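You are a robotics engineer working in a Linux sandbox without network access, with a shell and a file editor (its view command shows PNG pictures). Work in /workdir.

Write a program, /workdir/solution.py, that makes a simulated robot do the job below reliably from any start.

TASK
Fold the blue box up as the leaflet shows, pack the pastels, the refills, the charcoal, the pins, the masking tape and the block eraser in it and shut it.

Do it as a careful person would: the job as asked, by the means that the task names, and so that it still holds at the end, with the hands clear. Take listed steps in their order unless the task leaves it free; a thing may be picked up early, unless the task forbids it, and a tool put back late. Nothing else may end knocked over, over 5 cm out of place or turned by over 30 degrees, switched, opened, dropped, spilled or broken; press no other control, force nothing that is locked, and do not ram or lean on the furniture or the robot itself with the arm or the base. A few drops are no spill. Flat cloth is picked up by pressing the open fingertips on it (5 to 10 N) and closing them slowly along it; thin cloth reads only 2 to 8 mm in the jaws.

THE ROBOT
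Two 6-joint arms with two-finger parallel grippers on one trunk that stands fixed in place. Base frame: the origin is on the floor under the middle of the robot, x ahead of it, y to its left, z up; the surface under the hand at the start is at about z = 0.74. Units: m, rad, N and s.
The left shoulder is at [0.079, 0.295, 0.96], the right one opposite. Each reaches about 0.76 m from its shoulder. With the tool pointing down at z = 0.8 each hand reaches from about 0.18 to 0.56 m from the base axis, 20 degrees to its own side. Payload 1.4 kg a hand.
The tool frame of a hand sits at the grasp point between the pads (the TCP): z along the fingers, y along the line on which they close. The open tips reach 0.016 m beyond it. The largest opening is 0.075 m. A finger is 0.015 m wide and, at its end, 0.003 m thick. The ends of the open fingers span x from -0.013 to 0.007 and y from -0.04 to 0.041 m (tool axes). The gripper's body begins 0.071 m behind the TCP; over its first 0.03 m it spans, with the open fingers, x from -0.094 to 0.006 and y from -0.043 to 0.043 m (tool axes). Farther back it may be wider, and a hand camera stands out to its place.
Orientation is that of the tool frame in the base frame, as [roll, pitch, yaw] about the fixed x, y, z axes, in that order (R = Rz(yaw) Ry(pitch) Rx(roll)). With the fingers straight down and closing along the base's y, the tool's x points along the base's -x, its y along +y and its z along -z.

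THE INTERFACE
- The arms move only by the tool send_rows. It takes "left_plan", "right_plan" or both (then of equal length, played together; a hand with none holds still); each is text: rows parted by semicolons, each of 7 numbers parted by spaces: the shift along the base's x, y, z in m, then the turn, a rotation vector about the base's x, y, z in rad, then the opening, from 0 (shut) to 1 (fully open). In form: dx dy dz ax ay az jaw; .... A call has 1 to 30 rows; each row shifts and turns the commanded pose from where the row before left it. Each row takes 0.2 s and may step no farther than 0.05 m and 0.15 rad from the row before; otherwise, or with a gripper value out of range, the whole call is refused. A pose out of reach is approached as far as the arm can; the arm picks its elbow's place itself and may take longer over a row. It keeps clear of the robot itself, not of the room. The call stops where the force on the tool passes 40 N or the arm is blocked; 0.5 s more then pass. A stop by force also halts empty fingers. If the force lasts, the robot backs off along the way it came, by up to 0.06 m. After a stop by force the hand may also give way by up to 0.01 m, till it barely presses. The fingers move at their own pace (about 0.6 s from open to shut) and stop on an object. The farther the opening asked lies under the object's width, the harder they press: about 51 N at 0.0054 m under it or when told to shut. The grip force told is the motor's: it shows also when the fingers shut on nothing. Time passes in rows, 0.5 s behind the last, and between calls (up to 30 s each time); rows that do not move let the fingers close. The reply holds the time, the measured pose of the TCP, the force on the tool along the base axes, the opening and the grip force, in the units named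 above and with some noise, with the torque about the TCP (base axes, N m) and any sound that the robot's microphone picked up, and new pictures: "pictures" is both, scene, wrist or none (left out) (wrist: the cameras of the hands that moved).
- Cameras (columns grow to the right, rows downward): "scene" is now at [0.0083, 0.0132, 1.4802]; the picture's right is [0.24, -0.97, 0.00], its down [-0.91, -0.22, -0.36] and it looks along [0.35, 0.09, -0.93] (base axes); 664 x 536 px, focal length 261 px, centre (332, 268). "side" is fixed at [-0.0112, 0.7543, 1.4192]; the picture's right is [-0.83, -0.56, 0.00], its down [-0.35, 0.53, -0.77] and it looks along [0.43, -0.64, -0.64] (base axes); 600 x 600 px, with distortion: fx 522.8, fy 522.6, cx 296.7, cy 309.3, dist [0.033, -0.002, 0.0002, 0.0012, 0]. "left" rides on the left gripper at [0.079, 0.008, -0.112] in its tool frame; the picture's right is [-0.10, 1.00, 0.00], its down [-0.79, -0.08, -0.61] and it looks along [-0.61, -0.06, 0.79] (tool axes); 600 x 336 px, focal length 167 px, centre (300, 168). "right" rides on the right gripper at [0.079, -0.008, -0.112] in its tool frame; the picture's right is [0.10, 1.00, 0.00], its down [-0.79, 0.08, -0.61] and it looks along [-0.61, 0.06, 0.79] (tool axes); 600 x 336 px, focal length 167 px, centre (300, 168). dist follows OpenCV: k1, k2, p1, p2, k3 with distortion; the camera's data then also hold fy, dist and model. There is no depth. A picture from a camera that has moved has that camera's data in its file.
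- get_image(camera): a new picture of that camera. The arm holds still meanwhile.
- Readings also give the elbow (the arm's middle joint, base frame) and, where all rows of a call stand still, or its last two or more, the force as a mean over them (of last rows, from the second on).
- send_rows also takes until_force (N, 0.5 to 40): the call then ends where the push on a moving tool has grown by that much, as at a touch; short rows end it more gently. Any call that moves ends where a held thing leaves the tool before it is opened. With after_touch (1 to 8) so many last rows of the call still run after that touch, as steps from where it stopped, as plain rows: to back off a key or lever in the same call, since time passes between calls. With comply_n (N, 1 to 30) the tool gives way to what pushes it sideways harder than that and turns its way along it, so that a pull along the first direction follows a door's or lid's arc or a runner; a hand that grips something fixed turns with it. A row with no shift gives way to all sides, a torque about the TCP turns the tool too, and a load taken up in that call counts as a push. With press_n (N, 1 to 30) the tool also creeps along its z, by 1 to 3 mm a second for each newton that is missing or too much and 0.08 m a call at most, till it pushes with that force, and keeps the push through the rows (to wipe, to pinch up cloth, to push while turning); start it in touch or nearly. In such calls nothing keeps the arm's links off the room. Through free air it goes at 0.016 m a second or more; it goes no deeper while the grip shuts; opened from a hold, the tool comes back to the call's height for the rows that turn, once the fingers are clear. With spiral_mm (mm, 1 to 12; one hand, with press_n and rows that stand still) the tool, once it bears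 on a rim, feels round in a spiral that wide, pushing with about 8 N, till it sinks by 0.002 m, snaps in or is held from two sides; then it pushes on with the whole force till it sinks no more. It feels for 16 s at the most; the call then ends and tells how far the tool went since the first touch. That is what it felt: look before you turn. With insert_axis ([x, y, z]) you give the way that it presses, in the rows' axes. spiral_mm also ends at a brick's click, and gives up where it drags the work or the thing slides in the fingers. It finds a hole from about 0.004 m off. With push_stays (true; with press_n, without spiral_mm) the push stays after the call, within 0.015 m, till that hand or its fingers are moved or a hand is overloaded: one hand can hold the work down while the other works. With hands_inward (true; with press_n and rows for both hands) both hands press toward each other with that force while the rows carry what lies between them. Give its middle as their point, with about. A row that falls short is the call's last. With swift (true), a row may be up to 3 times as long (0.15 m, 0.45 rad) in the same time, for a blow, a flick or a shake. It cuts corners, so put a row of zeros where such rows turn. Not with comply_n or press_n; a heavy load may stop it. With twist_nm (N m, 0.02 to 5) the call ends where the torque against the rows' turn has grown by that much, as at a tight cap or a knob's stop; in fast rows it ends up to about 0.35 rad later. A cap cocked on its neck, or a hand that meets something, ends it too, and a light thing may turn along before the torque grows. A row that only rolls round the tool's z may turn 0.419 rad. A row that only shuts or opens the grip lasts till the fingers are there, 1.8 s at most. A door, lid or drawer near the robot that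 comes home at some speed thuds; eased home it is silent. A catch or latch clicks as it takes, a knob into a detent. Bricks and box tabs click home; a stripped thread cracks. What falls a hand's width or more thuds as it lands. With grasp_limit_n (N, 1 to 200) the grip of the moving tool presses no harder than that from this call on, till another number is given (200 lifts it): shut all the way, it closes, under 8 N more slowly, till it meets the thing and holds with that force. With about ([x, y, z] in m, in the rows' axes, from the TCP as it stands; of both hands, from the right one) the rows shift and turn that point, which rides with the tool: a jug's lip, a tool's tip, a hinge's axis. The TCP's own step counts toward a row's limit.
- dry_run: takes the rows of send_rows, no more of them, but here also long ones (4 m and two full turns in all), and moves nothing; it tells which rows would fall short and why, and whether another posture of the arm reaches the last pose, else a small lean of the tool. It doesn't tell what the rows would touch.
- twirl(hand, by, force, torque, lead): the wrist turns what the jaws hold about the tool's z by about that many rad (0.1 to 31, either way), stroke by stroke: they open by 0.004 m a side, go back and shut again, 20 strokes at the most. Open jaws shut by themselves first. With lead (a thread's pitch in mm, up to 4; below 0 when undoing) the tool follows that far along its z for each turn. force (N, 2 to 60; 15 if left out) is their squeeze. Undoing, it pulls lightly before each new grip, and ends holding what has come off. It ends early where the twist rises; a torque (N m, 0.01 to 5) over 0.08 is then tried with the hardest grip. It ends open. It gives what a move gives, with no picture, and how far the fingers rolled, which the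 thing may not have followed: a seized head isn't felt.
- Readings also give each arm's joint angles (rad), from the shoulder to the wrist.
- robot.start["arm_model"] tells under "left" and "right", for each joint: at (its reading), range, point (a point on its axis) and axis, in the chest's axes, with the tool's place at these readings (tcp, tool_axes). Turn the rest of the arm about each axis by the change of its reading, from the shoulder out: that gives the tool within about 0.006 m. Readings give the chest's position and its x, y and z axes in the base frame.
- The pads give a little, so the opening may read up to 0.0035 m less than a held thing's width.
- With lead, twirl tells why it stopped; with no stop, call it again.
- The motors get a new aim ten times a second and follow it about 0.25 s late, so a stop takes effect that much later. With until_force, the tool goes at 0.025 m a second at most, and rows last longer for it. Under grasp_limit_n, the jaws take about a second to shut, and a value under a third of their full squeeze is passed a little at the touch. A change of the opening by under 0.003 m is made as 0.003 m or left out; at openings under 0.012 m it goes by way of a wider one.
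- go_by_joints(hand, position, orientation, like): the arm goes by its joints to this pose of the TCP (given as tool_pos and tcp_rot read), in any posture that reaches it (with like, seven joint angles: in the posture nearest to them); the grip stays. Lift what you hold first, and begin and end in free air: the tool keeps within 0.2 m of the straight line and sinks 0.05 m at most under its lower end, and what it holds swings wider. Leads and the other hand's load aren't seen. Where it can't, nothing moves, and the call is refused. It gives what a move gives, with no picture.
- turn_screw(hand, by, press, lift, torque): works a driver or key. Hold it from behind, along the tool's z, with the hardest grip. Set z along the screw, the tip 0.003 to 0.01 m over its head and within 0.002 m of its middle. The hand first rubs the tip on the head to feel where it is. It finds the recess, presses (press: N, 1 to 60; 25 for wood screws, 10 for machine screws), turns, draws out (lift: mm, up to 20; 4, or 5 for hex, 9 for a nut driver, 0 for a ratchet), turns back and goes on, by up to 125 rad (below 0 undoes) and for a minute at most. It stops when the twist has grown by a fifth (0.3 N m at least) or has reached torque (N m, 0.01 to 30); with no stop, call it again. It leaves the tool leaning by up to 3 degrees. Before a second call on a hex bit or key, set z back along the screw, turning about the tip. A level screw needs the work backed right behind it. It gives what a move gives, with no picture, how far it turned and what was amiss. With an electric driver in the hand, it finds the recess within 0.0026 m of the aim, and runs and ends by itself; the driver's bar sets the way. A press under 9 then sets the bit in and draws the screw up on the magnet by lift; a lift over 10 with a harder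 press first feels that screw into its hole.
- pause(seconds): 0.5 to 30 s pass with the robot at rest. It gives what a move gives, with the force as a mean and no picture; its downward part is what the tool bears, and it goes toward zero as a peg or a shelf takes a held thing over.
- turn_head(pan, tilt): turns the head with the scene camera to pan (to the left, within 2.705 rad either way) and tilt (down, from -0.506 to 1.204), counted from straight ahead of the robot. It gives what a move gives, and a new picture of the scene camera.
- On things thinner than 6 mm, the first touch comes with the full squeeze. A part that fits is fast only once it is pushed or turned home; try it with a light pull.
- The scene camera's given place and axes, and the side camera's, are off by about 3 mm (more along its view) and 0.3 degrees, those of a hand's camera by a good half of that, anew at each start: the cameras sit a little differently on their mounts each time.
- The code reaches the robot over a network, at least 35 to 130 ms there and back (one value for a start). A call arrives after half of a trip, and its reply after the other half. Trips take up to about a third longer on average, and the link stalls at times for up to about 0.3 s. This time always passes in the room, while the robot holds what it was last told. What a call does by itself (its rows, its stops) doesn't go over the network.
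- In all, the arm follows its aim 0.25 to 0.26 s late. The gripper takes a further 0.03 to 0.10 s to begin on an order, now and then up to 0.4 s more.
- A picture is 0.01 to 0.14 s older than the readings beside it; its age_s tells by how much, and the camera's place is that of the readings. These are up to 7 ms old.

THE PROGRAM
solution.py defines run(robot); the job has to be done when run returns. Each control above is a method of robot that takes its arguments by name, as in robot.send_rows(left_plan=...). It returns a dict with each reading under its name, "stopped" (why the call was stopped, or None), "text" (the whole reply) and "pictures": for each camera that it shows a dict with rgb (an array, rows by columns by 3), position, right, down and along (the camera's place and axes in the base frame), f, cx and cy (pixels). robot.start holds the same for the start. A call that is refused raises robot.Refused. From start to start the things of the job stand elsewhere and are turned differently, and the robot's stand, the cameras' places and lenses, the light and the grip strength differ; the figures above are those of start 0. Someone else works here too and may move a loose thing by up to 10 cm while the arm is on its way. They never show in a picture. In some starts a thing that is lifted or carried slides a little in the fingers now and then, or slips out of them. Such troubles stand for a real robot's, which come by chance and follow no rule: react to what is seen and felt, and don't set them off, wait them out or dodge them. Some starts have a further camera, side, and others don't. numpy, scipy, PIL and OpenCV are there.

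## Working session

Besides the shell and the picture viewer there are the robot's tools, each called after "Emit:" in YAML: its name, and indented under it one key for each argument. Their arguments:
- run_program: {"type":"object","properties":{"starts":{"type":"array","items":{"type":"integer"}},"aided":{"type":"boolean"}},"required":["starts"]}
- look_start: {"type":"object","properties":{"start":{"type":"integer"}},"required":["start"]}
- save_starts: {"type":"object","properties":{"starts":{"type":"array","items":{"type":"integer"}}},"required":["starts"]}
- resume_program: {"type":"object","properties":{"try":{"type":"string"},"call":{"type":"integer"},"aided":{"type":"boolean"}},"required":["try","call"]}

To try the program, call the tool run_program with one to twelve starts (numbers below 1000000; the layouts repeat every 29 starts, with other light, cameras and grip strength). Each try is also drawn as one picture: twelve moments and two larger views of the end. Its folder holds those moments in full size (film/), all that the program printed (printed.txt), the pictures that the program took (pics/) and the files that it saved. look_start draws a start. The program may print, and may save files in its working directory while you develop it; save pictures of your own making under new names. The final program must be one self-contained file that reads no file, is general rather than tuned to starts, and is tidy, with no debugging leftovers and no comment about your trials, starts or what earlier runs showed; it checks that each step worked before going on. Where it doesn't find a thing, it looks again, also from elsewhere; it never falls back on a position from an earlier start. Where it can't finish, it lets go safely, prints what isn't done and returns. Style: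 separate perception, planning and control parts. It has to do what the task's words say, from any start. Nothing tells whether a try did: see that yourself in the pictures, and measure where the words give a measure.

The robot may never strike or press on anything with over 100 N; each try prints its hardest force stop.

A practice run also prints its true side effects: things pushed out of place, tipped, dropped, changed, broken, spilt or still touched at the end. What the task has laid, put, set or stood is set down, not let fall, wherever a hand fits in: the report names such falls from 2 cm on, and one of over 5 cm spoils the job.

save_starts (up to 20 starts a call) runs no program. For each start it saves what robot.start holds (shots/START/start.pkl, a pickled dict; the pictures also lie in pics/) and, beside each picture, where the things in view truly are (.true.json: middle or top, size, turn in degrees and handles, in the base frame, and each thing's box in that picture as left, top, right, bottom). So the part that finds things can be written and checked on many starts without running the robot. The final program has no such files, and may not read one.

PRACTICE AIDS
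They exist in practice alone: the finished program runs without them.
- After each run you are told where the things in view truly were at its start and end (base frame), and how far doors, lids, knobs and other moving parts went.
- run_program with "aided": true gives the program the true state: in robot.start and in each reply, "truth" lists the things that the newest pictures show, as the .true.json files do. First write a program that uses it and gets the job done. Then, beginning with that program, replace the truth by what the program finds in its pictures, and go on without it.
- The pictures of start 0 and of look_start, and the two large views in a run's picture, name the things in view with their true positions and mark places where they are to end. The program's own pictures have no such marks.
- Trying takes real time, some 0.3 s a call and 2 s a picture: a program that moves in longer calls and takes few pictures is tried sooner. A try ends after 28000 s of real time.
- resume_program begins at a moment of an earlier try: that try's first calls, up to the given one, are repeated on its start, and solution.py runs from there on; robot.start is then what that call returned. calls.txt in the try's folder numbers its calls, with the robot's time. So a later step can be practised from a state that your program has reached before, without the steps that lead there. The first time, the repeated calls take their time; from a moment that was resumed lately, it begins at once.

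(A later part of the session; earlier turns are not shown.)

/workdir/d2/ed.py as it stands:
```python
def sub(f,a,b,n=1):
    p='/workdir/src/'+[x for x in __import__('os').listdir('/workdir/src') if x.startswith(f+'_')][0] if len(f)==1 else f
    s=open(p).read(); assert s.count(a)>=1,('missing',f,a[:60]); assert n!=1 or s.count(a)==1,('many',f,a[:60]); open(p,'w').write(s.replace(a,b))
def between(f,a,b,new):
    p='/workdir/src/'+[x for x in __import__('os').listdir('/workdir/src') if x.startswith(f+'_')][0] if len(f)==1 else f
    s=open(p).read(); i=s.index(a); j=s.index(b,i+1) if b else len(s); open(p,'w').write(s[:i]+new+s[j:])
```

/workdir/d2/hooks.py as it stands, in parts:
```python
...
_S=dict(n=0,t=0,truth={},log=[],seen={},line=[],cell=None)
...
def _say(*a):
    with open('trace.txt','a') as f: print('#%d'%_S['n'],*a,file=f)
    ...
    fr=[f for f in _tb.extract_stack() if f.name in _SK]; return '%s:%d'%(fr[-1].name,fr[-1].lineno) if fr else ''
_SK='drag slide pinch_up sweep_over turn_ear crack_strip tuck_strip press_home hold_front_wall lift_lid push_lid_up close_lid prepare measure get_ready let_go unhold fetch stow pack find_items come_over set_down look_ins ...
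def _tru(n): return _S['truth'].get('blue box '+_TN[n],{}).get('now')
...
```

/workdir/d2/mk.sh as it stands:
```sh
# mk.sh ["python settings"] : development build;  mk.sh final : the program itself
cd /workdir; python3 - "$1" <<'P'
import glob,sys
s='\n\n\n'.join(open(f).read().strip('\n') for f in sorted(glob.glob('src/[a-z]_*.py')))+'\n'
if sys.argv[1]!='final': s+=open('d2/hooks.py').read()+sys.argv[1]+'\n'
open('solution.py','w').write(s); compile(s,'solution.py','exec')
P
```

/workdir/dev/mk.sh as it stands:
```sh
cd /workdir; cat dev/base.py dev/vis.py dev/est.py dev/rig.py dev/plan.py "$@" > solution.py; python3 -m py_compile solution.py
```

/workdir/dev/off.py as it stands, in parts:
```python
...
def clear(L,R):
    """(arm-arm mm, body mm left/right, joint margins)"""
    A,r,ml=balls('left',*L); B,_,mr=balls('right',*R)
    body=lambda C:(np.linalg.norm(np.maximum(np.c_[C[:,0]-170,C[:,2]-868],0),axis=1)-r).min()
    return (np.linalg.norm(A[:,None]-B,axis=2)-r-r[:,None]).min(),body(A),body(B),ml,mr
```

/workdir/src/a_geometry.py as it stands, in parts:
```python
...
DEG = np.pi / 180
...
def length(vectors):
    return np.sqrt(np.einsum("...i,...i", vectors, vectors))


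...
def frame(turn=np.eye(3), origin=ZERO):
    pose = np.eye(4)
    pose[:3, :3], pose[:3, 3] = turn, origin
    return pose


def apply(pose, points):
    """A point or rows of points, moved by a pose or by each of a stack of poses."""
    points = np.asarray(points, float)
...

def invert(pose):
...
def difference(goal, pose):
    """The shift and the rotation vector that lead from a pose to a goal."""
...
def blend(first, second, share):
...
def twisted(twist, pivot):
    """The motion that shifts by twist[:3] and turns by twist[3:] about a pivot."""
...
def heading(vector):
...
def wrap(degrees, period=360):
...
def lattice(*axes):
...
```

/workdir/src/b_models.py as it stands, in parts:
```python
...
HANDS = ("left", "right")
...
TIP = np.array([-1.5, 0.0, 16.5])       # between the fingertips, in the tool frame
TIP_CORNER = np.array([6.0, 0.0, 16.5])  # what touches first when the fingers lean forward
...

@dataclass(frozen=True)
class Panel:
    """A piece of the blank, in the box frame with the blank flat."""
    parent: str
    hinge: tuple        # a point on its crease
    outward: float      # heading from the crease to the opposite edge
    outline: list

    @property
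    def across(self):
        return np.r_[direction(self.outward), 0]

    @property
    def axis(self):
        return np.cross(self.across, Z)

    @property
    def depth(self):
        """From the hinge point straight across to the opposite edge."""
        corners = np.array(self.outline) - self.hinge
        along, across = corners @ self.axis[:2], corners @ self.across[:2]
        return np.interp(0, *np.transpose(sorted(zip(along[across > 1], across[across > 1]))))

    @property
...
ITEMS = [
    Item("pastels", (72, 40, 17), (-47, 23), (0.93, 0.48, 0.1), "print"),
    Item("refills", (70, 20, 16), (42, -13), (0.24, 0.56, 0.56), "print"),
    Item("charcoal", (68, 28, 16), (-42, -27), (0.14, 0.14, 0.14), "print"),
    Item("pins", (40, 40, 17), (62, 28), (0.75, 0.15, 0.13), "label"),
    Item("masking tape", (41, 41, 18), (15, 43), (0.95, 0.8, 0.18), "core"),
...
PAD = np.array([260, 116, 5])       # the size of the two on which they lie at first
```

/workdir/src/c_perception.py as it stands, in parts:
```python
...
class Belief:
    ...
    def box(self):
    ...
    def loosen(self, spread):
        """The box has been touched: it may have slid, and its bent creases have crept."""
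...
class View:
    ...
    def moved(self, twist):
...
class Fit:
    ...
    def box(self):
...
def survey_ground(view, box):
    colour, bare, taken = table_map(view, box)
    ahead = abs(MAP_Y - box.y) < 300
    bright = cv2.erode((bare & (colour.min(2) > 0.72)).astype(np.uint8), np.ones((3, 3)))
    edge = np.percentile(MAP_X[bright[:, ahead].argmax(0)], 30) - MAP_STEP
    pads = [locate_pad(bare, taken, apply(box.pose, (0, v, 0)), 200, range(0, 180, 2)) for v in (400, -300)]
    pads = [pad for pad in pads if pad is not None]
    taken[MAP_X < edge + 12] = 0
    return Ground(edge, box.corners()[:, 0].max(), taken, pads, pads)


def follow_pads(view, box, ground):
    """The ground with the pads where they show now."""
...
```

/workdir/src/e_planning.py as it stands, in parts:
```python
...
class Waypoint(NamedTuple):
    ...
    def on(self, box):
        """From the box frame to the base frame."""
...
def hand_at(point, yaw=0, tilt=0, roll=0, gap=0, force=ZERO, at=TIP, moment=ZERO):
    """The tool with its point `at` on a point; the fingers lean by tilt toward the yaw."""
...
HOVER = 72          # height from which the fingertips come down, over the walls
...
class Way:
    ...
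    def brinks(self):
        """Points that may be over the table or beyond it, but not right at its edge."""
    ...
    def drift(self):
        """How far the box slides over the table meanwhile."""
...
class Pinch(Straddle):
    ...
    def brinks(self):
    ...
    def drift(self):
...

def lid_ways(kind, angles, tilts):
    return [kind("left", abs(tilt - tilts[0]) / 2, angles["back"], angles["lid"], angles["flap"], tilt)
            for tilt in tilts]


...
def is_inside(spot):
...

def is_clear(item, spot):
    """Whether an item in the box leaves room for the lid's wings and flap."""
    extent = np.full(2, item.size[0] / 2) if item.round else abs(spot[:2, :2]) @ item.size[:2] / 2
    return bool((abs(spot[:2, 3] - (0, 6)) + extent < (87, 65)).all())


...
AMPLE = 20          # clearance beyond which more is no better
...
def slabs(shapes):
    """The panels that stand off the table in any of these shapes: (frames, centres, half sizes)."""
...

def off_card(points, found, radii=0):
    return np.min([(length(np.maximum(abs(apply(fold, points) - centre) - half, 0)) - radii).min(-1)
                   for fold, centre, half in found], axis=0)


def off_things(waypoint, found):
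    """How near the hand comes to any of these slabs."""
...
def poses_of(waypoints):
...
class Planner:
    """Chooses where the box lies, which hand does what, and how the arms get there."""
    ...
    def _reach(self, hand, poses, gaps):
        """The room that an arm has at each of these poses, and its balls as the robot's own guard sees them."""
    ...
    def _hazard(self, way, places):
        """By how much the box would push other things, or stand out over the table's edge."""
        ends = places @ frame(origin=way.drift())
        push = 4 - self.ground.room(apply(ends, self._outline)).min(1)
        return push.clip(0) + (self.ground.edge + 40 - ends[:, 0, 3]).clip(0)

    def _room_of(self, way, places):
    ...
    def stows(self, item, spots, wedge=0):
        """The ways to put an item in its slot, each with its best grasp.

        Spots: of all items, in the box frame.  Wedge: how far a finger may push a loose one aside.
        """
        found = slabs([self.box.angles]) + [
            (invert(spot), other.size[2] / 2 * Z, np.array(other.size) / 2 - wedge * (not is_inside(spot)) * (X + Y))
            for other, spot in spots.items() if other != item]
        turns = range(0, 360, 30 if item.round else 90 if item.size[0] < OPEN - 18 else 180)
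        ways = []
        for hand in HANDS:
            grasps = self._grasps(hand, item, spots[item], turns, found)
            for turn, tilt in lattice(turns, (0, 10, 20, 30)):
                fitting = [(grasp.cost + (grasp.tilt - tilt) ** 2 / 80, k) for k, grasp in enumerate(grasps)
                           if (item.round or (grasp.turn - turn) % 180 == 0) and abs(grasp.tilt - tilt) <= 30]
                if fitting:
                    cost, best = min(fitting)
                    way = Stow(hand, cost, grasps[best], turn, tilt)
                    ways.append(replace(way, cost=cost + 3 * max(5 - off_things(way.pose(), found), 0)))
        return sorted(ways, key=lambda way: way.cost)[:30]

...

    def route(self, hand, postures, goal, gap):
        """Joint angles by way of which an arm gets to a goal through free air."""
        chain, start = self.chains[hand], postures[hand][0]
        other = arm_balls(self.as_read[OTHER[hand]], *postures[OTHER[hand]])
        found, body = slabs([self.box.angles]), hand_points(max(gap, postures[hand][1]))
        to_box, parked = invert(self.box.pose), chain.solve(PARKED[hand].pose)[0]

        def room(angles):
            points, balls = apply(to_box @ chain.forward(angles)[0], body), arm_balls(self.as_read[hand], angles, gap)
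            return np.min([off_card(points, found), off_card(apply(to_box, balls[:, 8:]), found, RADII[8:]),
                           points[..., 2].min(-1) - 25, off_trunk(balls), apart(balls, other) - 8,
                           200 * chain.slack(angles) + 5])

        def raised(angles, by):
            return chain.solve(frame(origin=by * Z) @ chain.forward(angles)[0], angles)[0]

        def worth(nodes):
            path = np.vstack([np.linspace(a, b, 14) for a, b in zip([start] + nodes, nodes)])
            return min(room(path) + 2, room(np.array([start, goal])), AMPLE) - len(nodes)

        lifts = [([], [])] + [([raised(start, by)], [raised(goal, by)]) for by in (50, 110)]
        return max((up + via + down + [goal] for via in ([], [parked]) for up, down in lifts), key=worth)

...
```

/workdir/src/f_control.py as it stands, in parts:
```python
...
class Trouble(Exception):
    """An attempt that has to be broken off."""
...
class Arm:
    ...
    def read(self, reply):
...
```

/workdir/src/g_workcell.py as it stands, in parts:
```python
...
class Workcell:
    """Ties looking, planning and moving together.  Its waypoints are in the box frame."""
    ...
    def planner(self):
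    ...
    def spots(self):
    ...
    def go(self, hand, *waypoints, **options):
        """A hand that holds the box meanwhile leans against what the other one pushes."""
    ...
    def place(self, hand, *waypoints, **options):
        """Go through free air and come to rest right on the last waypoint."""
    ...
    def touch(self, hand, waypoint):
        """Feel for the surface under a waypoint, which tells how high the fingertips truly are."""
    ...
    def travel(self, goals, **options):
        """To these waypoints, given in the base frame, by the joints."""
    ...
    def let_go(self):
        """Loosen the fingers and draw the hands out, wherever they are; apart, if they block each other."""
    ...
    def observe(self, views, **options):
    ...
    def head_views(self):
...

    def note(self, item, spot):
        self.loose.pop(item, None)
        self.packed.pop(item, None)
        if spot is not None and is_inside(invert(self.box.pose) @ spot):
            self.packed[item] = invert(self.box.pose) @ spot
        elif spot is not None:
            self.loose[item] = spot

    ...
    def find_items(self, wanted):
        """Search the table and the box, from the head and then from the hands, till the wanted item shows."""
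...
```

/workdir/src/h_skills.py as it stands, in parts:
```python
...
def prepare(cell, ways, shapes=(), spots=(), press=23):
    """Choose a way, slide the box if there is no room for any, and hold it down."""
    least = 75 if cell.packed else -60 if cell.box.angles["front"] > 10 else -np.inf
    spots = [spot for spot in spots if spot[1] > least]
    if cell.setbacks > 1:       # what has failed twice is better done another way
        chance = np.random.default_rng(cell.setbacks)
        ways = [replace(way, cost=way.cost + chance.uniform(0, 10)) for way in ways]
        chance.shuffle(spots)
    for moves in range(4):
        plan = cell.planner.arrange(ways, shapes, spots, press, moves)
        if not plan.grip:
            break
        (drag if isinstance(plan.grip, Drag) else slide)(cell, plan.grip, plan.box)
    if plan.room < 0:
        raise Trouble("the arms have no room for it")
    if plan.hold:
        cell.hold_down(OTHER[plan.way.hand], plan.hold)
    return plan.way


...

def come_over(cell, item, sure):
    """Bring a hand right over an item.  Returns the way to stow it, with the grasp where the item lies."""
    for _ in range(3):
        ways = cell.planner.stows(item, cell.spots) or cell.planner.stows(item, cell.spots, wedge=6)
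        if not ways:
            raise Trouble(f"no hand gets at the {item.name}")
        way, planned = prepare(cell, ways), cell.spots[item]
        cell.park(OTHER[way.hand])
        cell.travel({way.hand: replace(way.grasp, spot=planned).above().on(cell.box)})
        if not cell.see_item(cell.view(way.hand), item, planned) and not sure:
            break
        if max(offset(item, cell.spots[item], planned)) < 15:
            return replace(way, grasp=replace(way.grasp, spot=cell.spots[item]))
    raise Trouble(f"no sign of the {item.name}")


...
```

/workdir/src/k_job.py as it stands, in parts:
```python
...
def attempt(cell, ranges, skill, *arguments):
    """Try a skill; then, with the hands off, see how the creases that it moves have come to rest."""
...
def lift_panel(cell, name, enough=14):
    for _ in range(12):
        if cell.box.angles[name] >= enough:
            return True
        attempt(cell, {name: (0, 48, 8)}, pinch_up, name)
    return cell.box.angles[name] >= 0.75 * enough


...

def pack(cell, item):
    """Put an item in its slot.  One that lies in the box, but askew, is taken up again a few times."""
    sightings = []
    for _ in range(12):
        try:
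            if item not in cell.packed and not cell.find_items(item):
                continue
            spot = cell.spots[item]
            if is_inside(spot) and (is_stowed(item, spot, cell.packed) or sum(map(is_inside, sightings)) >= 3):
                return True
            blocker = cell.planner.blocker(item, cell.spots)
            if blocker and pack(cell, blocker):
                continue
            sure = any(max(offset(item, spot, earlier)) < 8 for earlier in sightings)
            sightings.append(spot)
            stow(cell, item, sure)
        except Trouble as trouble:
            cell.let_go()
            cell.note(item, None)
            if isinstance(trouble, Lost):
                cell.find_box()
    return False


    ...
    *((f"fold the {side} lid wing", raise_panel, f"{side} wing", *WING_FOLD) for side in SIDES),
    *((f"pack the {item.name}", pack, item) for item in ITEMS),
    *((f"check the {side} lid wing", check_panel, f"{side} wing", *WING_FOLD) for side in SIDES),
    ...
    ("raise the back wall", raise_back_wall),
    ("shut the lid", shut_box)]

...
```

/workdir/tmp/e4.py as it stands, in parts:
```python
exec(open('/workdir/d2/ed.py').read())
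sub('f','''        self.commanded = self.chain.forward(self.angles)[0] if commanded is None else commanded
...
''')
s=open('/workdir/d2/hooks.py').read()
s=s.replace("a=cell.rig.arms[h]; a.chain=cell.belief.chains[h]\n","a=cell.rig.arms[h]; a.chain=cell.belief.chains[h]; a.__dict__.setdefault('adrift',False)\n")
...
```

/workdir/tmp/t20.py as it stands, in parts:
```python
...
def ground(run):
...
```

View /workdir/tmp/w.png

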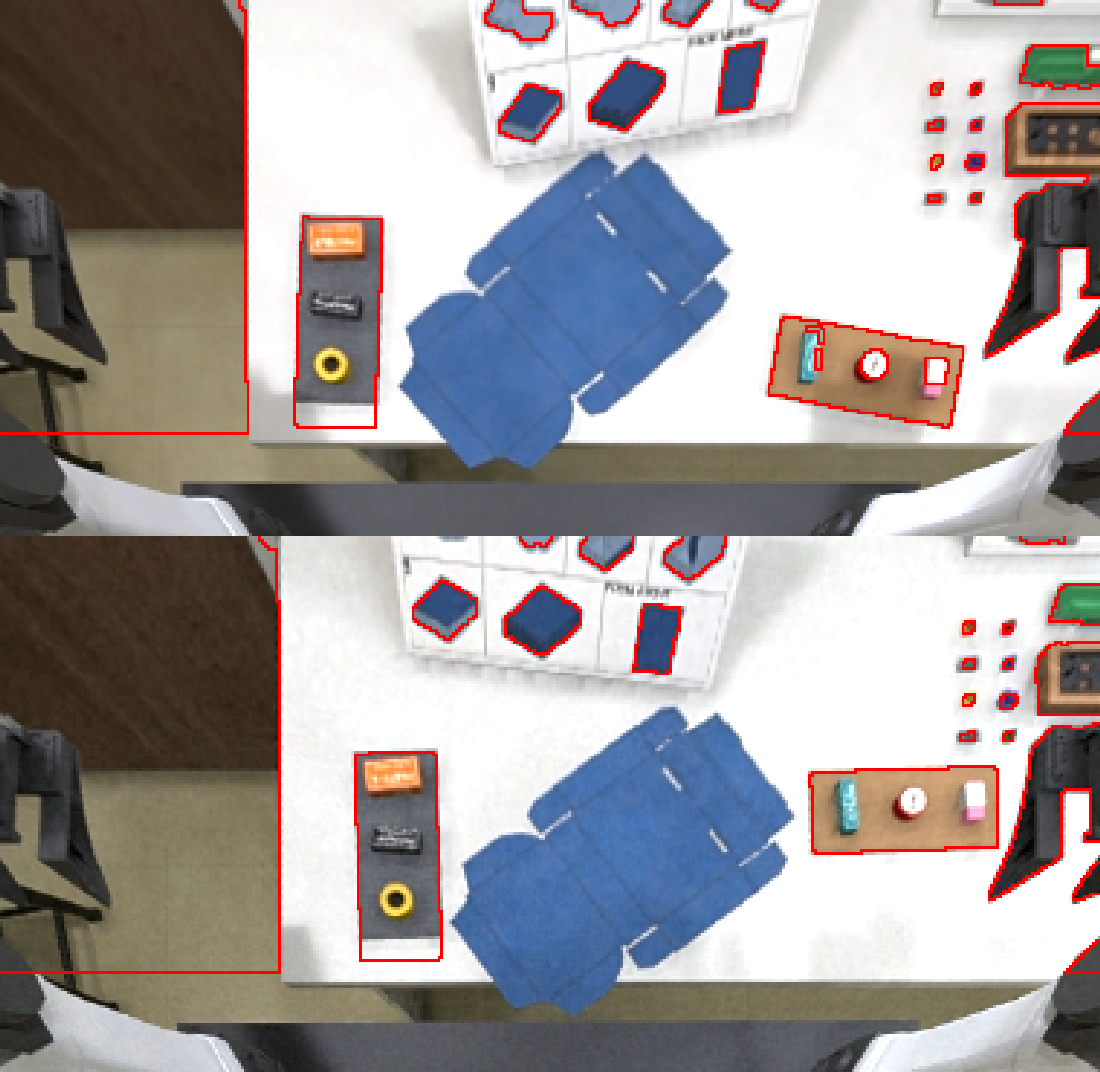

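```bash
cd /workdir && python3 - <<'E'
exec(open('/workdir/d2/ed.py').read())
sub('c',"apply(box.pose, (0, v, 0)), 200, range(0, 180, 2)) for v in (400, -300)]","(box.x, box.y + aside), 200, range(0, 180, 2)) for aside in (400, -330)]")
# planning
sub('e','''def lid_ways(kind, angles, tilts):''','''@dataclass
class PadPush(Way):
    """Both fingertips press on a pad and take it from its spot to its home."""
    spot: np.ndarray
    home: np.ndarray
    along: float
    yaw: float
    tilt: float

    def pose(self, share=0, height=PAD[2], press=0):
        waypoint = hand_at([self.along, 0, height], self.yaw, self.tilt, 0, 56, -press * Z, TIP_CORNER)
        return waypoint._replace(pose=blend(self.spot, self.home, share) @ waypoint.pose)

    def pushing(self, press):
        way = (self.pose(1).pose - self.pose().pose)[:3, 3]
        force = press * (0.5 * way / max(length(way), 1) - Z)
        return [self.pose(share)._replace(force=force) for share in (0.02, 0.5, 1)] + [self.pose(1, press=press)]

    def keys(self):
        return [self.pose(0, HOVER), self.pose(), self.pose(1), self.pose(1, HOVER)]


def lid_ways(kind, angles, tilts):''')
sub('e','''def is_clear(item, spot):''','''def stray(pad, home):
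    """How far a pad is from its home, with a degree counting as 1.7 mm."""
    way = difference(home, pad)
    return max(length(way[:2]), 1.7 * abs(way[5]) / DEG)


def is_clear(item, spot):''')
sub('e','''        """By how much the box would push other things, or stand out over the table's edge."""
        ends = places @ frame(origin=way.drift())
        push = 4 - self.ground.room(apply(ends, self._outline)).min(1)
        return push.clip(0) + (self.ground.edge + 40 - ends[:, 0, 3]).clip(0)
''','''        """By how much the box or a finger would push other things, or the box stand out over the table's edge."""
        ends = places @ frame(origin=way.drift())
        push = 4 - self.ground.room(apply(ends, self._outline)).min(1)
        catch = 20 - self.ground.room(apply(places, way.brinks())).min(1, initial=20)
        return push.clip(0) + catch + (self.ground.edge + 40 - ends[:, 0, 3]).clip(0)
''')
sub('e','''        found = slabs([self.box.angles]) + [
            (invert(spot), other.size[2] / 2 * Z, np.array(other.size) / 2 - wedge * (not is_inside(spot)) * (X + Y))
            for other, spot in spots.items() if other != item]
''','''        found = slabs([self.box.angles]) + blocks({other: spots[other] for other in spots if other != item}, wedge)
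''')
sub('e','''def off_card(points, found, radii=0):''','''def blocks(spots, wedge=0):
    """The items at these spots as slabs; those outside the box are narrower by the wedge."""
    return [(invert(spot), item.size[2] / 2 * Z, np.array(item.size) / 2 - wedge * (not is_inside(spot)) * (X + Y))
            for item, spot in spots.items()]


def off_card(points, found, radii=0):''')
sub('e','''    def route(self, hand, postures, goal, gap):''','''    def pad_push(self, pad, home, spots):
        """The best way to push a pad home, clear of the items at these spots; or None."""
        pad, home = (invert(self.box.pose) @ pose for pose in (pad, home))
        walls, best, least = slabs([self.box.angles]), None, np.inf
        for hand in HANDS:
            ways = [PadPush(hand, abs(along) / 40 + tilt / 8, pad, home, along, yaw, tilt)
                    for along, yaw, tilt in lattice(range(-112, 113, 14), range(0, 360, 30), (0, 15, 30))]
            poses, gaps = poses_of([key for way in ways for key in way.keys()])
            rooms = self._reach(hand, self.box.pose @ poses, gaps)[0].reshape(len(ways), -1).min(1)
            for way, room in zip(itertools.compress(ways, rooms > 4), rooms[rooms > 4]):
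                tips = apply(invert(pad) @ way.pose().pose, [TIP - 28 * Y, TIP + 28 * Y])
                free = min(off_things(way.pose(), walls + blocks(spots)), off_things(way.pose(1), walls),
                           (PAD / 2 - abs(tips))[:, :2].min())
                cost = way.cost - min(room, AMPLE) / 2 - min(free, 12)
                if free > 5 and cost < least:
                    best, least = way, cost
        return best

    def route(self, hand, postures, goal, gap):''')
# workcell
sub('g','''    def note(self, item, spot):''','''    def look_at_pads(self):
        """See from the head how the box lies between the pads, which it may have pushed."""
        view = next(self.head_views())
        self.belief.loosen(3)
        self.observe([view])
        self.ground = follow_pads(view, self.box, self.ground)

    def note(self, item, spot):''')
# skills
sub('h','''        (drag if isinstance(plan.grip, Drag) else slide)(cell, plan.grip, plan.box)
''','''        (drag if isinstance(plan.grip, Drag) else slide)(cell, plan.grip, plan.box)
        cell.look_at_pads()
''')
sub('h','''def come_over(cell, item, sure):''','''def push_pad(cell, pad, home):
    way = cell.planner.pad_push(pad, home, cell.spots)
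    if not way:
        raise Trouble("no hand gets at the pad")
    hand = way.hand
    cell.travel({hand: way.pose(0, HOVER).on(cell.box)})
    cell.place(hand, way.pose(0, 30), way.pose(0, 13), step=25)
    cell.touch(hand, way.pose())
    cell.go(hand, way.pose(press=8), step=4)
    cell.go(hand, *way.pushing(8), step=10, turn=0.05, dwell=1)
    cell.go(hand, way.pose(1, 15), way.pose(1, HOVER), step=20)


def come_over(cell, item, sure):''')
# job
sub('k','''    for _ in range(12):
        if cell.box.angles[name] >= enough:
            return True
        attempt(cell, {name: (0, 48, 8)}, pinch_up, name)
''','''    for failures in range(12):
        if cell.box.angles[name] >= enough:
            return True
        if failures:        # a finger may have caught a pad
            cell.look_at_pads()
            cell.setbacks = max(cell.setbacks, failures - 1)
        attempt(cell, {name: (0, 48, 8)}, pinch_up, name)
''')
sub('k','''def pack(cell, item):''','''def restore_pads(cell, most):
    """Push back the pads that the box has moved.  Returns whether they end no farther off than the most."""
    cell.look_at_pads()
    for index, home in enumerate(cell.ground.homes):
        for allowed in (26, 18, 18, 22, 26, 30):
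            if stray(cell.ground.pads[index], home) < allowed:
                break
            try:
                cell.loose.clear()
                cell.note_items(next(cell.head_views()))
                push_pad(cell, cell.ground.pads[index], home)
            except Trouble:
                cell.let_go()
            cell.loose.clear()
            cell.look_at_pads()
    return all(stray(pad, home) <= most for pad, home in zip(cell.ground.pads, cell.ground.homes))


def pack(cell, item):''')
sub('k','''    *((f"pack the {item.name}", pack, item) for item in ITEMS),''','''    ("keep the items within reach", restore_pads, np.inf),
    *((f"pack the {item.name}", pack, item) for item in ITEMS),''')
sub('k','''    ("shut the lid", shut_box)]''','''    ("shut the lid", shut_box),
    ("leave the pads in their places", restore_pads, 50)]''')
E
grep -n "def locate_item" -A42 src/d_items.py; grep -n "def has_changed" -A14 src/d_items.py
```

```text
73:def locate_item(view, item, ground, near=None, credible=lambda spot: True):
74-    """The spot of an item, anywhere on the table or near an expected one; None if it doesn't show."""
75-    def worth(match):
76-        return match[0] * (1 if near is None else 1 + 0.4 * ramp(length(match[1][:2, 3] - near[:2, 3]), 40, 15))
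77-
78-    def matches(lying, unshade):
79-        rough = [match for centre in centres
80-                 for match in match_item(view, lying, unshade, centre, TABLE + 4, 141, 3, range(0, 360, 12))
81-                 if credible(match[1])]
82-        return [match for _, spot in sorted(rough, key=worth)[-4:]
83-                for match in match_item(view, lying, unshade, spot[:2, 3], ground.level(spot[:2, 3]), 9, 1,
84-                                        heading(spot[:2, 0]) + lattice((0, 180), range(-8, 9, 2)).sum(1))]
85-
86-    centres = lattice((340, 620), range(-560, 561, 280)) if near is None else [near[:2, 3]]
87-    for lying in [item] + item.overturned:
88-        found = matches(lying, False) + (matches(lying, True) if view.name in HANDS else [])
89-        if found and max(map(worth, found)) > LEAST_LIKENESS[lying.pattern]:
90-            spot = max(found, key=worth)[1]
91-            return spot if near is None or spot[:3, 0] @ near[:3, 0] > 0 else spot @ frame(about(Z, 180))
92-    return None
93-
94-
95-def has_changed(view, earlier, spot):
96-    """Whether a place looks different in two pictures."""
97-    xs, ys = spot[:2, 3, None] + np.arange(-12, 13, 2)
98-    now, then = (blur(from_above(v.colour, v.camera, xs, ys, spot[2, 3] + 10), 1.5) for v in (view, earlier))
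99-    return length(now - then).mean() > 0.09
95:def has_changed(view, earlier, spot):
96-    """Whether a place looks different in two pictures."""
97-    xs, ys = spot[:2, 3, None] + np.arange(-12, 13, 2)
98-    now, then = (blur(from_above(v.colour, v.camera, xs, ys, spot[2, 3] + 10), 1.5) for v in (view, earlier))
99-    return length(now - then).mean() > 0.09
```

```bash
cd /workdir && python3 - <<'E'
exec(open('/workdir/d2/ed.py').read())
between('k','def restore_pads(cell, most):','def pack(cell, item):','''def restore_pads(cell, most):
    """Push back the pads that the box has moved.  Returns whether they end no farther off than the most."""
    cell.look_at_pads()
    for index, home in enumerate(cell.ground.homes):
        for allowed in (26, 18, 18, 22, 26, 30):
            if stray(cell.ground.pads[index], home) < allowed:
                break
            try:
                push_pad(cell, cell.ground.pads[index], home)
            except Trouble:
                cell.let_go()
            cell.loose.clear()
            cell.first_sight.clear()
            cell.look_at_pads()
    return all(stray(pad, home) <= most for pad, home in zip(cell.ground.pads, cell.ground.homes))


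''')
sub('h','''def push_pad(cell, pad, home):
''','''def push_pad(cell, pad, home):
    if not cell.packed:
        cell.find_items(ITEMS[0])
''')
s=open('/workdir/d2/hooks.py').read()
s=s.replace("_SK='drag slide","_SK='push_pad look_at_pads drag slide")
s+='''
_lap=Workcell.look_at_pads
def look_at_pads(s):
    _lap(s); g=s.ground
    o=' '.join('%+.0f,%+.0f,%+.0f'%(*(p-q)[:2,3],wrap(heading(p[:2,0])-heading(q[:2,0]),180)) for p,q in zip(g.pads,g.homes))
    _say('  pads',o,'room %.0f'%g.room(apply(s.box.pose,s.planner._outline)).min(),[(n,t['centre'][:2],t['yaw']) for n,t in _S['truth'].items() if 'pad' in n])
    if max(stray(p,q) for p,q in zip(g.pads,g.homes))>17 and _S.get('pads')!=o: _S['line'].append('{%s}'%o); _S['pads']=o
Workcell.look_at_pads=look_at_pads
_pp=Planner.pad_push
def pad_push(s,*a):
    w=_pp(s,*a); _say('PadPush',w and (w.hand,w.along,w.yaw,w.tilt)); _S['line'].append('push'); return w
Planner.pad_push=pad_push
def pad_test(cell):
    g=cell.ground; true=list(g.homes)
    cell.ground=replace(g,homes=[twisted(np.r_[dx,dy,0,0,0,t*DEG],h[:3,3])@h for h,(dx,dy,t) in zip(true,((65,15,15),(45,-45,-12)))])
    a=restore_pads(cell,20); _S['line'].append(str(a))
    cell.ground=replace(cell.ground,homes=true)
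    a=restore_pads(cell,20); _S['line'].append(str(a)); return True
'''
open('/workdir/d2/hooks.py','w').write(s)
E
bash d2/mk.sh "AID=False; STEPS=[('pad test',pad_test)]" && python3 -c "import solution" && echo ok
```

```text
ok
```

Emit:
run_program:
  starts: [242,246,233,245]
  aided: true

```text
start 242: the program ran to its end; ended at 257 s after 96 calls; force stops 0; side effects: none; picture: runs/137_start242/film.png
truly, at the start (base frame, m): blue box middle [0.499, -0.008, 0.741], turned 2.0 degrees; pastels middle [0.362, 0.369, 0.753], turned -64.0 degrees; blue box inside top [0.499, -0.006, 0.743], turned 2.0 degrees; refills middle [0.41, -0.303, 0.753], turned -89.0 degrees; charcoal middle [0.441, 0.4, 0.753], turned -74.0 degrees; pins middle [0.495, -0.307, 0.753], turned -99.0 degrees; masking tape middle [0.52, 0.431, 0.754], turned -65.0 degrees; block eraser middle [0.58, -0.311, 0.753], turned -90.0 degrees; blue box left lid wing middle [0.381, 0.181, 0.741], turned to 0.0 degrees (shut 90.0, open 0.0); blue box left back ear middle [0.375, 0.084, 0.741], turned to 0.0 degrees (shut 90.0, open 0.0); blue box lid middle [0.491, 0.182, 0.741], turned to 0.0 degrees (shut 90.0, open 0.0); blue box left side middle [0.379, -0.013, 0.741], turned to 0.0 degrees (shut 90.0, open 0.0); blue box back wall middle [0.495, 0.09, 0.741], turned to -0.0 degrees (shut 90.0, open 0.0); blue box lid flap middle [0.487, 0.27, 0.741], turned to 0.0 degrees (shut 90.0, open 0.0); cork pad middle [0.495, -0.307, 0.742], turned -93.0 degrees; felt pad middle [0.441, 0.4, 0.742], turned -68.0 degrees
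truly, at the end (base frame, m): blue box middle [0.499, -0.008, 0.741], turned 2.0 degrees; pastels middle [0.378, 0.357, 0.753], turned -62.0 degrees; blue box inside top [0.499, -0.006, 0.743], turned 2.0 degrees; refills middle [0.419, -0.306, 0.753], turned -94.0 degrees; charcoal middle [0.456, 0.391, 0.753], turned -71.0 degrees; pins middle [0.503, -0.319, 0.753], turned -104.0 degrees; masking tape middle [0.533, 0.426, 0.754], turned -63.0 degrees; block eraser middle [0.587, -0.331, 0.753], turned -95.0 degrees; felt pad middle [0.456, 0.391, 0.742], turned -66.0 degrees; cork pad middle [0.503, -0.319, 0.742], turned -98.0 degrees; blue box lid flap middle [0.487, 0.27, 0.741], turned to 0.0 degrees (shut 90.0, open 0.0); blue box left lid wing middle [0.381, 0.181, 0.741], turned to 0.0 degrees (shut 90.0, open 0.0); blue box lid middle [0.491, 0.182, 0.741], turned to 0.0 degrees (shut 90.0, open 0.0); blue box left front ear middle [0.383, -0.113, 0.741], turned to -0.0 degrees (shut 90.0, open 0.0)
truly, parts that move: blue box left lid wing turns from 90 (shut) to 0 (open) degrees: 0 at the start, 0 to 0 on the way, 0 at the end; blue box left back ear turns from 90 (shut) to 0 (open) degrees: 0 at the start, 0 to 0 on the way, 0 at the end; blue box lid turns from 90 (shut) to 0 (open) degrees: 0 at the start, 0 to 0 on the way, 0 at the end; blue box left side turns from 90 (shut) to 0 (open) degrees: 0 at the start, 0 to 0 on the way, 0 at the end; blue box back wall turns from 90 (shut) to 0 (open) degrees: -0 at the start, -0 to -0 on the way, -0 at the end; blue box lid flap turns from 90 (shut) to 0 (open) degrees: 0 at the start, 0 to 0 on the way, 0 at the end; blue box left front ear turns from 90 (shut) to 0 (open) degrees: -0 at the start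, -0 to -0 on the way, -0 at the end; blue box front wall turns from 90 (shut) to 0 (open) degrees: -0 at the start, -0 to -0 on the way, -0 at the end
| 0@12 {-69,-7,-15 -49,+49,+12} push {-17,+1,-13 -49,+49,+12} push {-5,+5,-13 -49,+49,+12} push push {-5,+1,-11 -49,+49,+12} push {-5,+1,-11 -5,+5,+6} True {+60,+16,+2 +40,-40,-6} push {+12,+0,+2 +40,-40,-6} push True | END@96 t=257 cpu=90

start 246: the program ran to its end; ended at 143 s after 62 calls; force stops 0; side effects: none; picture: runs/137_start246/film.png
truly, at the start (base frame, m): blue box middle [0.481, 0.011, 0.741], turned 3.0 degrees; pastels middle [0.65, 0.408, 0.753], turned 94.0 degrees; blue box inside top [0.481, 0.012, 0.743], turned 3.0 degrees; refills middle [0.379, -0.25, 0.753], turned -91.0 degrees; charcoal middle [0.565, 0.409, 0.753], turned 84.0 degrees; pins middle [0.464, -0.258, 0.753], turned -101.0 degrees; masking tape middle [0.48, 0.41, 0.754], turned 93.0 degrees; block eraser middle [0.548, -0.266, 0.753], turned -92.0 degrees; blue box left lid wing middle [0.361, 0.197, 0.741], turned to 0.0 degrees (shut 90.0, open 0.0); blue box left back ear middle [0.356, 0.101, 0.741], turned to 0.0 degrees (shut 90.0, open 0.0); blue box lid middle [0.471, 0.201, 0.741], turned to 0.0 degrees (shut 90.0, open 0.0); blue box back wall middle [0.476, 0.108, 0.741], turned to -0.0 degrees (shut 90.0, open 0.0); blue box lid flap middle [0.466, 0.289, 0.741], turned to 0.0 degrees (shut 90.0, open 0.0); blue box left side middle [0.361, 0.004, 0.741], turned to 0.0 degrees (shut 90.0, open 0.0); blue box right lid wing middle [0.58, 0.21, 0.741], turned to 0.0 degrees (shut 90.0, open 0.0); cork pad middle [0.464, -0.258, 0.742], turned -95.0 degrees
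truly, at the end (base frame, m): blue box middle [0.481, 0.011, 0.741], turned 3.0 degrees; pastels middle [0.661, 0.418, 0.753], turned 96.0 degrees; blue box inside top [0.481, 0.012, 0.743], turned 3.0 degrees; refills middle [0.383, -0.244, 0.753], turned -94.0 degrees; charcoal middle [0.576, 0.414, 0.753], turned 86.0 degrees; pins middle [0.467, -0.255, 0.753], turned -104.0 degrees; masking tape middle [0.491, 0.411, 0.754], turned 95.0 degrees; block eraser middle [0.551, -0.267, 0.753], turned -95.0 degrees; blue box lid flap middle [0.466, 0.289, 0.741], turned to 0.0 degrees (shut 90.0, open 0.0); blue box left lid wing middle [0.361, 0.197, 0.741], turned to 0.0 degrees (shut 90.0, open 0.0); cork pad middle [0.467, -0.255, 0.742], turned -98.0 degrees; felt pad middle [0.576, 0.414, 0.742], turned 92.0 degrees; blue box lid middle [0.471, 0.201, 0.741], turned to 0.0 degrees (shut 90.0, open 0.0); blue box left back ear middle [0.356, 0.101, 0.741], turned to 0.0 degrees (shut 90.0, open 0.0)
truly, parts that move: blue box left lid wing turns from 90 (shut) to 0 (open) degrees: 0 at the start, 0 to 0 on the way, 0 at the end; blue box left back ear turns from 90 (shut) to 0 (open) degrees: 0 at the start, 0 to 0 on the way, 0 at the end; blue box lid turns from 90 (shut) to 0 (open) degrees: 0 at the start, 0 to 0 on the way, 0 at the end; blue box back wall turns from 90 (shut) to 0 (open) degrees: -0 at the start, -0 to -0 on the way, -0 at the end; blue box lid flap turns from 90 (shut) to 0 (open) degrees: 0 at the start, 0 to 0 on the way, 0 at the end; blue box left side turns from 90 (shut) to 0 (open) degrees: 0 at the start, 0 to 0 on the way, 0 at the end; blue box right lid wing turns from 90 (shut) to 0 (open) degrees: 0 at the start, 0 to 0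 on the way, 0 at the end; blue box left front ear turns from 90 (shut) to 0 (open) degrees: -0 at the start, -0 to -0 on the way, -0 at the end
| 0@12 {-69,-15,-15 -49,+41,+12} push {-1,-7,-5 -45,+37,+12} push {-1,-7,-5 -13,+9,+10} True {+64,+8,+10 +32,-36,-2} push {+4,+4,+2 +32,-36,-2} push True | END@62 t=143 cpu=54

start 233: the program ran to its end; ended at 165 s after 63 calls; force stops 0; side effects: none; picture: runs/137_start233/film.png
truly, at the start (base frame, m): blue box middle [0.463, -0.062, 0.741], turned 42.0 degrees; pastels middle [0.514, 0.29, 0.753], turned 92.0 degrees; blue box inside top [0.462, -0.06, 0.743], turned 42.0 degrees; refills middle [0.359, -0.353, 0.753], turned 174.0 degrees; charcoal middle [0.429, 0.293, 0.753], turned 82.0 degrees; pins middle [0.344, -0.437, 0.753], turned 164.0 degrees; masking tape middle [0.344, 0.295, 0.754], turned 91.0 degrees; block eraser middle [0.329, -0.52, 0.753], turned 173.0 degrees; blue box lid middle [0.337, 0.081, 0.741], turned to -0.0 degrees (shut 90.0, open 0.0); blue box left side middle [0.373, -0.141, 0.741], turned to 0.0 degrees (shut 90.0, open 0.0); blue box lid flap middle [0.279, 0.147, 0.741], turned to 0.0 degrees (shut 90.0, open 0.0); blue box left front ear middle [0.44, -0.216, 0.741], turned to -0.0 degrees (shut 90.0, open 0.0); blue box left lid wing middle [0.253, 0.01, 0.741], turned to 0.0 degrees (shut 90.0, open 0.0); blue box back wall middle [0.398, 0.011, 0.741], turned to -0.0 degrees (shut 90.0, open 0.0); blue box right lid wing middle [0.417, 0.156, 0.741], turned to 0.0 degrees (shut 90.0, open 0.0); blue box left back ear middle [0.309, -0.069, 0.741], turned to 0.0 degrees (shut 90.0, open 0.0)
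truly, at the end (base frame, m): blue box middle [0.463, -0.062, 0.741], turned 42.0 degrees; pastels middle [0.528, 0.302, 0.753], turned 96.0 degrees; blue box inside top [0.462, -0.06, 0.743], turned 42.0 degrees; refills middle [0.372, -0.36, 0.753], turned 170.0 degrees; charcoal middle [0.443, 0.299, 0.753], turned 86.0 degrees; pins middle [0.351, -0.442, 0.753], turned 160.0 degrees; masking tape middle [0.358, 0.296, 0.754], turned 95.0 degrees; block eraser middle [0.33, -0.525, 0.753], turned 169.0 degrees; cork pad middle [0.351, -0.443, 0.742], turned 166.0 degrees; felt pad middle [0.443, 0.299, 0.742], turned 92.0 degrees; blue box left front ear middle [0.44, -0.216, 0.741], turned to -0.0 degrees (shut 90.0, open 0.0); blue box lid flap middle [0.279, 0.147, 0.741], turned to 0.0 degrees (shut 90.0, open 0.0); blue box left side middle [0.373, -0.141, 0.741], turned to 0.0 degrees (shut 90.0, open 0.0); rocker button middle [0.58, -0.53, 0.748], turned -90.0 degrees; blue box right lid wing middle [0.417, 0.156, 0.741], turned to 0.0 degrees (shut 90.0, open 0.0); square button middle [0.58, -0.585, 0.748], turned -90.0 degrees
truly, parts that move: blue box lid turns from 90 (shut) to 0 (open) degrees: -0 at the start, -0 to -0 on the way, -0 at the end; blue box left side turns from 90 (shut) to 0 (open) degrees: 0 at the start, 0 to 0 on the way, 0 at the end; blue box lid flap turns from 90 (shut) to 0 (open) degrees: 0 at the start, 0 to 0 on the way, 0 at the end; blue box left front ear turns from 90 (shut) to 0 (open) degrees: -0 at the start, -0 to -0 on the way, -0 at the end; blue box left lid wing turns from 90 (shut) to 0 (open) degrees: 0 at the start, 0 to 0 on the way, 0 at the end; blue box back wall turns from 90 (shut) to 0 (open)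 degrees: -0 at the start, -0 to -0 on the way, -0 at the end; blue box right lid wing turns from 90 (shut) to 0 (open) degrees: 0 at the start, 0 to 0 on the way, 0 at the end; blue box left back ear turns from 90 (shut) to 0 (open) degrees: 0 at the start, 0 to 0 on the way, 0 at the end
| 0@12 {-65,-15,-15 -45,+45,+12} push {-9,-3,-9 -45,+45,+12} push True {+56,+12,+6 +40,-40,-10} push {+12,+4,+4 +40,-40,-10} push True | END@63 t=165 cpu=54

start 245: the program ran to its end; ended at 233 s after 104 calls; force stops 0; side effects: none; picture: runs/137_start245/film.png
truly, at the start (base frame, m): blue box middle [0.424, -0.102, 0.741], turned -13.0 degrees; pastels middle [0.472, 0.266, 0.753], turned 94.0 degrees; blue box inside top [0.424, -0.1, 0.743], turned -13.0 degrees; refills middle [0.271, -0.377, 0.753], turned -87.0 degrees; charcoal middle [0.387, 0.266, 0.753], turned 84.0 degrees; pins middle [0.356, -0.379, 0.753], turned -97.0 degrees; masking tape middle [0.302, 0.265, 0.754], turned 93.0 degrees; block eraser middle [0.441, -0.381, 0.753], turned -88.0 degrees; blue box inner wall middle [0.39, -0.249, 0.741], turned to 0.0 degrees (shut 90.0, open 0.0); blue box wall top middle [0.396, -0.224, 0.741], turned to -0.0 degrees (shut 90.0, open 0.0); blue box left back ear middle [0.329, 0.019, 0.741], turned to 0.0 degrees (shut 90.0, open 0.0); blue box front wall middle [0.402, -0.197, 0.741], turned to -0.0 degrees (shut 90.0, open 0.0); blue box left lid wing middle [0.36, 0.111, 0.741], turned to 0.0 degrees (shut 90.0, open 0.0); blue box left front ear middle [0.285, -0.173, 0.741], turned to -0.0 degrees (shut 90.0, open 0.0); cork pad middle [0.356, -0.379, 0.742], turned -91.0 degrees; blue box left side middle [0.307,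 -0.075, 0.741], turned to 0.0 degrees (shut 90.0, open 0.0)
truly, at the end (base frame, m): blue box middle [0.424, -0.102, 0.741], turned -13.0 degrees; pastels middle [0.481, 0.275, 0.753], turned 96.0 degrees; blue box inside top [0.424, -0.1, 0.743], turned -13.0 degrees; refills middle [0.276, -0.372, 0.753], turned -88.0 degrees; charcoal middle [0.387, 0.278, 0.759], turned 118.0 degrees; pins middle [0.361, -0.375, 0.753], turned -98.0 degrees; masking tape middle [0.31, 0.27, 0.754], turned 94.0 degrees; block eraser middle [0.446, -0.378, 0.753], turned -89.0 degrees; cork pad middle [0.361, -0.375, 0.742], turned -92.0 degrees; felt pad middle [0.395, 0.272, 0.742], turned 91.0 degrees; blue box inner wall middle [0.39, -0.249, 0.741], turned to 0.0 degrees (shut 90.0, open 0.0); blue box wall top middle [0.396, -0.224, 0.741], turned to -0.0 degrees (shut 90.0, open 0.0); blue box left front ear middle [0.285, -0.173, 0.741], turned to -0.0 degrees (shut 90.0, open 0.0); rocker button middle [0.53, -0.53, 0.748], turned -90.0 degrees; blue box front wall middle [0.402, -0.197, 0.741], turned to -0.0 degrees (shut 90.0, open 0.0); square button middle [0.53, -0.585, 0.748], turned -90.0 degrees
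truly, parts that move: blue box inner wall turns from 90 (shut) to 0 (open) degrees: 0 at the start, 0 to 0 on the way, 0 at the end; blue box wall top turns from 90 (shut) to 0 (open) degrees: -0 at the start, -0 to -0 on the way, -0 at the end; blue box left back ear turns from 90 (shut) to 0 (open) degrees: 0 at the start, 0 to 0 on the way, 0 at the end; blue box front wall turns from 90 (shut) to 0 (open) degrees: -0 at the start, -0 to -0 on the way, -0 at the end; blue box left lid wing turns from 90 (shut) to 0 (open) degrees: 0 at the start, 0 to 0 on the way, 0 at the end; blue box left front ear turns from 90 (shut) to 0 (open) degrees: -0 at the start, -0 to -0 on the way, -0 at the end; blue box left side turns from 90 (shut) to 0 (open) degrees: 0 at the start, 0 to 0 on the way, 0 at the end; blue box lid turns from 90 (shut) to 0 (open) degrees: 0 at the start, 0 to 0 on the way, 0 at the end
| 0@12 {-73,-19,-15 -45,+37,+12} push {-17,+1,-13 -45,+37,+12} push {-9,+5,-13 -45,+37,+12} push {-9,+9,-13 -45,+37,+12} push push {-9,+9,-13 +3,-3,+8} False {+56,+24,+2 +48,-48,-4} push {+4,+4,+2 +48,-48,-4} push True | END@104 t=233 cpu=91
```

```bash
cd /workdir && grep -E "Pad|pads|item|touch|STOP|FORCE" runs/137_start245/trace.txt | cut -c1-170 | head -70
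```

```text
#16   see look_at_pads:2544 s 327/327 box 419,-102,-13 (err -5.2,0.5,0.3) 
#16   pads -73,-19,-15 -45,+37,+12 room 6 [('cork pad', [0.356, -0.379], -91.0), ('felt pad', [0.387, 0.266], 90.0)]
#18   item s pastels 468,267,745 y92 true 472,266,744 y94 t0
#18   item s refills 268,-377,745 y-86 true 271,-377,745 y-87 t0
#18   item s charcoal 382,266,745 y84 true 387,266,745 y84 t0
#18   item s pins 351,-379,745 y0 true 356,-379,744 y-97 t0
#18   item s masking tape 297,267,745 y0 true 302,265,745 y93 t0
#18   item s block eraser 437,-380,745 y-92 true 441,-381,745 y-88 t0
#18 PadPush ('left', np.float64(0.0), np.float64(270.0), np.float64(0.0))
#23   touch push_pad:2898 l -2.9 -> -0.7 mount [ 1.   1.8 -0.4] F 23
#24   touch push_pad:2898 l -0.3 -> -0.1 mount [ 1.   1.8 -0.4] F 26
#30   see look_at_pads:2544 s 326/326 box 419,-101,-13 (err -4.8,0.8,0.3) 
#30   pads -17,+1,-13 -45,+37,+12 room 12 [('cork pad', [0.356, -0.379], -91.0), ('felt pad', [0.441, 0.288], 93.0)]
#32   item s pastels 521,294,745 y96 true 526,292,744 y97 t0
#32   item s refills 268,-377,745 y-86 true 271,-377,745 y-87 t0
#32   item s charcoal 439,301,745 y118 true 432,294,751 y120 t90
#32   item s pins 352,-379,745 y0 true 356,-379,744 y-97 t0
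#32   item s masking tape 351,286,745 y0 true 356,284,745 y96 t0
#32   item s block eraser 437,-380,745 y-92 true 441,-381,745 y-88 t0
#32 PadPush ('left', np.float64(28.0), np.float64(0.0), np.float64(0.0))
#36   touch push_pad:2898 l 1.1 -> 0.2 mount [ 1.1  1.8 -0.5] F 12
#42   see look_at_pads:2544 s 314/314 box 418,-101,-13 (err -5.6,0.9,0.3) 
#42   pads -9,+5,-13 -45,+37,+12 room 12 [('cork pad', [0.356, -0.379], -91.0), ('felt pad', [0.448, 0.292], 93.0)]
#44   item s pastels 528,299,745 y96 true 533,297,744 y97 t0
#44   item s refills 268,-377,745 y-86 true 271,-377,745 y-87 t0
#44   item s charcoal 446,306,745 y120 true 439,297,751 y120 t90
#44   item s pins 352,-379,745 y0 true 356,-379,744 y-97 t0
#44   item s masking tape 358,290,745 y0 true 363,288,745 y96 t0
#44   item s block eraser 437,-380,745 y-92 true 441,-381,745 y-88 t0
#44 PadPush ('left', np.float64(28.0), np.float64(0.0), np.float64(0.0))
#48   touch push_pad:2898 l 0.4 -> 0.1 mount [ 1.1  1.8 -0.5] F 10
#54   see look_at_pads:2544 s 320/326 box 418,-101,-13 (err -5.6,1.0,0.3) 
#54   pads -9,+9,-13 -45,+37,+12 room 12 [('cork pad', [0.356, -0.379], -91.0), ('felt pad', [0.448, 0.293], 93.0)]
#56   item s pastels 529,299,745 y96 true 533,297,744 y97 t0
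#56   item s refills 268,-377,745 y-86 true 271,-377,745 y-87 t0
#56   item s charcoal 446,306,745 y118 true 439,298,751 y120 t90
#56   item s pins 351,-379,745 y0 true 356,-379,744 y-97 t0
#56   item s masking tape 358,290,745 y0 true 363,288,745 y96 t0
#56   item s block eraser 437,-380,745 y-92 true 441,-381,745 y-88 t0
#56 PadPush ('left', np.float64(28.0), np.float64(0.0), np.float64(0.0))
#61   touch push_pad:2898 l -0.3 -> -0.1 mount [ 1.1  1.8 -0.5] F 9
#67   see look_at_pads:2544 s 317/324 box 419,-101,-13 (err -5.5,1.0,0.3) 
#67   pads -9,+9,-13 -45,+37,+12 room 12 [('cork pad', [0.356, -0.379], -91.0), ('felt pad', [0.448, 0.293], 93.0)]
#69   item s pastels 529,300,745 y96 true 534,298,744 y97 t0
#69   item s refills 268,-377,745 y-86 true 271,-377,745 y-87 t0
#69   item s charcoal 447,306,745 y118 true 439,298,751 y120 t90
#69   item s pins 351,-379,745 y0 true 356,-379,744 y-97 t0
#69   item s masking tape 358,290,745 y0 true 363,288,745 y96 t0
#69   item s block eraser 437,-380,745 y-92 true 441,-381,745 y-88 t0
#69 PadPush ('right', np.float64(-28.0), np.float64(180.0), np.float64(0.0))
#73   touch push_pad:2898 r 0.8 -> 0.1 mount [ 1.   1.  -1.2] F 11
#79   see look_at_pads:2544 s 318/318 box 418,-101,-13 (err -5.5,0.9,0.3) 
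#79   pads -9,+9,-13 +3,-3,+8 room 12 [('cork pad', [0.403, -0.419], -96.0), ('felt pad', [0.448, 0.293], 93.0)]
#81   see look_at_pads:2544 s 321/328 box 418,-101,-13 (err -5.7,1.0,0.3) 
#81   pads +56,+24,+2 +48,-48,-4 room 12 [('cork pad', [0.403, -0.419], -96.0), ('felt pad', [0.448, 0.293], 93.0)]
#83   item s pastels 529,299,745 y96 true 534,298,744 y97 t0
#83   item s refills 315,-411,745 y-92 true 319,-411,745 y-92 t0
#83   item s charcoal 446,306,745 y118 true 439,298,751 y120 t90
#83   item s pins 399,-419,745 y0 true 403,-419,744 y-102 t0
#83   item s masking tape 358,290,745 y0 true 363,288,745 y96 t0
#83   item s block eraser 484,-426,745 y-94 true 488,-428,745 y-93 t0
#83 PadPush ('left', np.float64(28.0), np.float64(0.0), np.float64(0.0))
#86   touch push_pad:2898 l 0.1 -> 0.0 mount [ 1.1  1.8 -0.5] F 10
#92   see look_at_pads:2544 s 316/322 box 419,-101,-13 (err -5.4,1.1,0.3) 
#92   pads +4,+4,+2 +48,-48,-4 room 12 [('cork pad', [0.403, -0.419], -96.0), ('felt pad', [0.395, 0.272], 91.0)]
#94   item s pastels 476,277,745 y94 true 481,275,744 y96 t0
#94   item s refills 315,-411,745 y-92 true 319,-411,745 y-92 t0
#94   item s charcoal 393,285,745 y118 true 387,278,751 y118 t90
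#94   item s pins 399,-419,745 y0 true 403,-419,744 y-102 t0
#94   item s masking tape 305,272,745 y0 true 310,270,745 y94 t0
```

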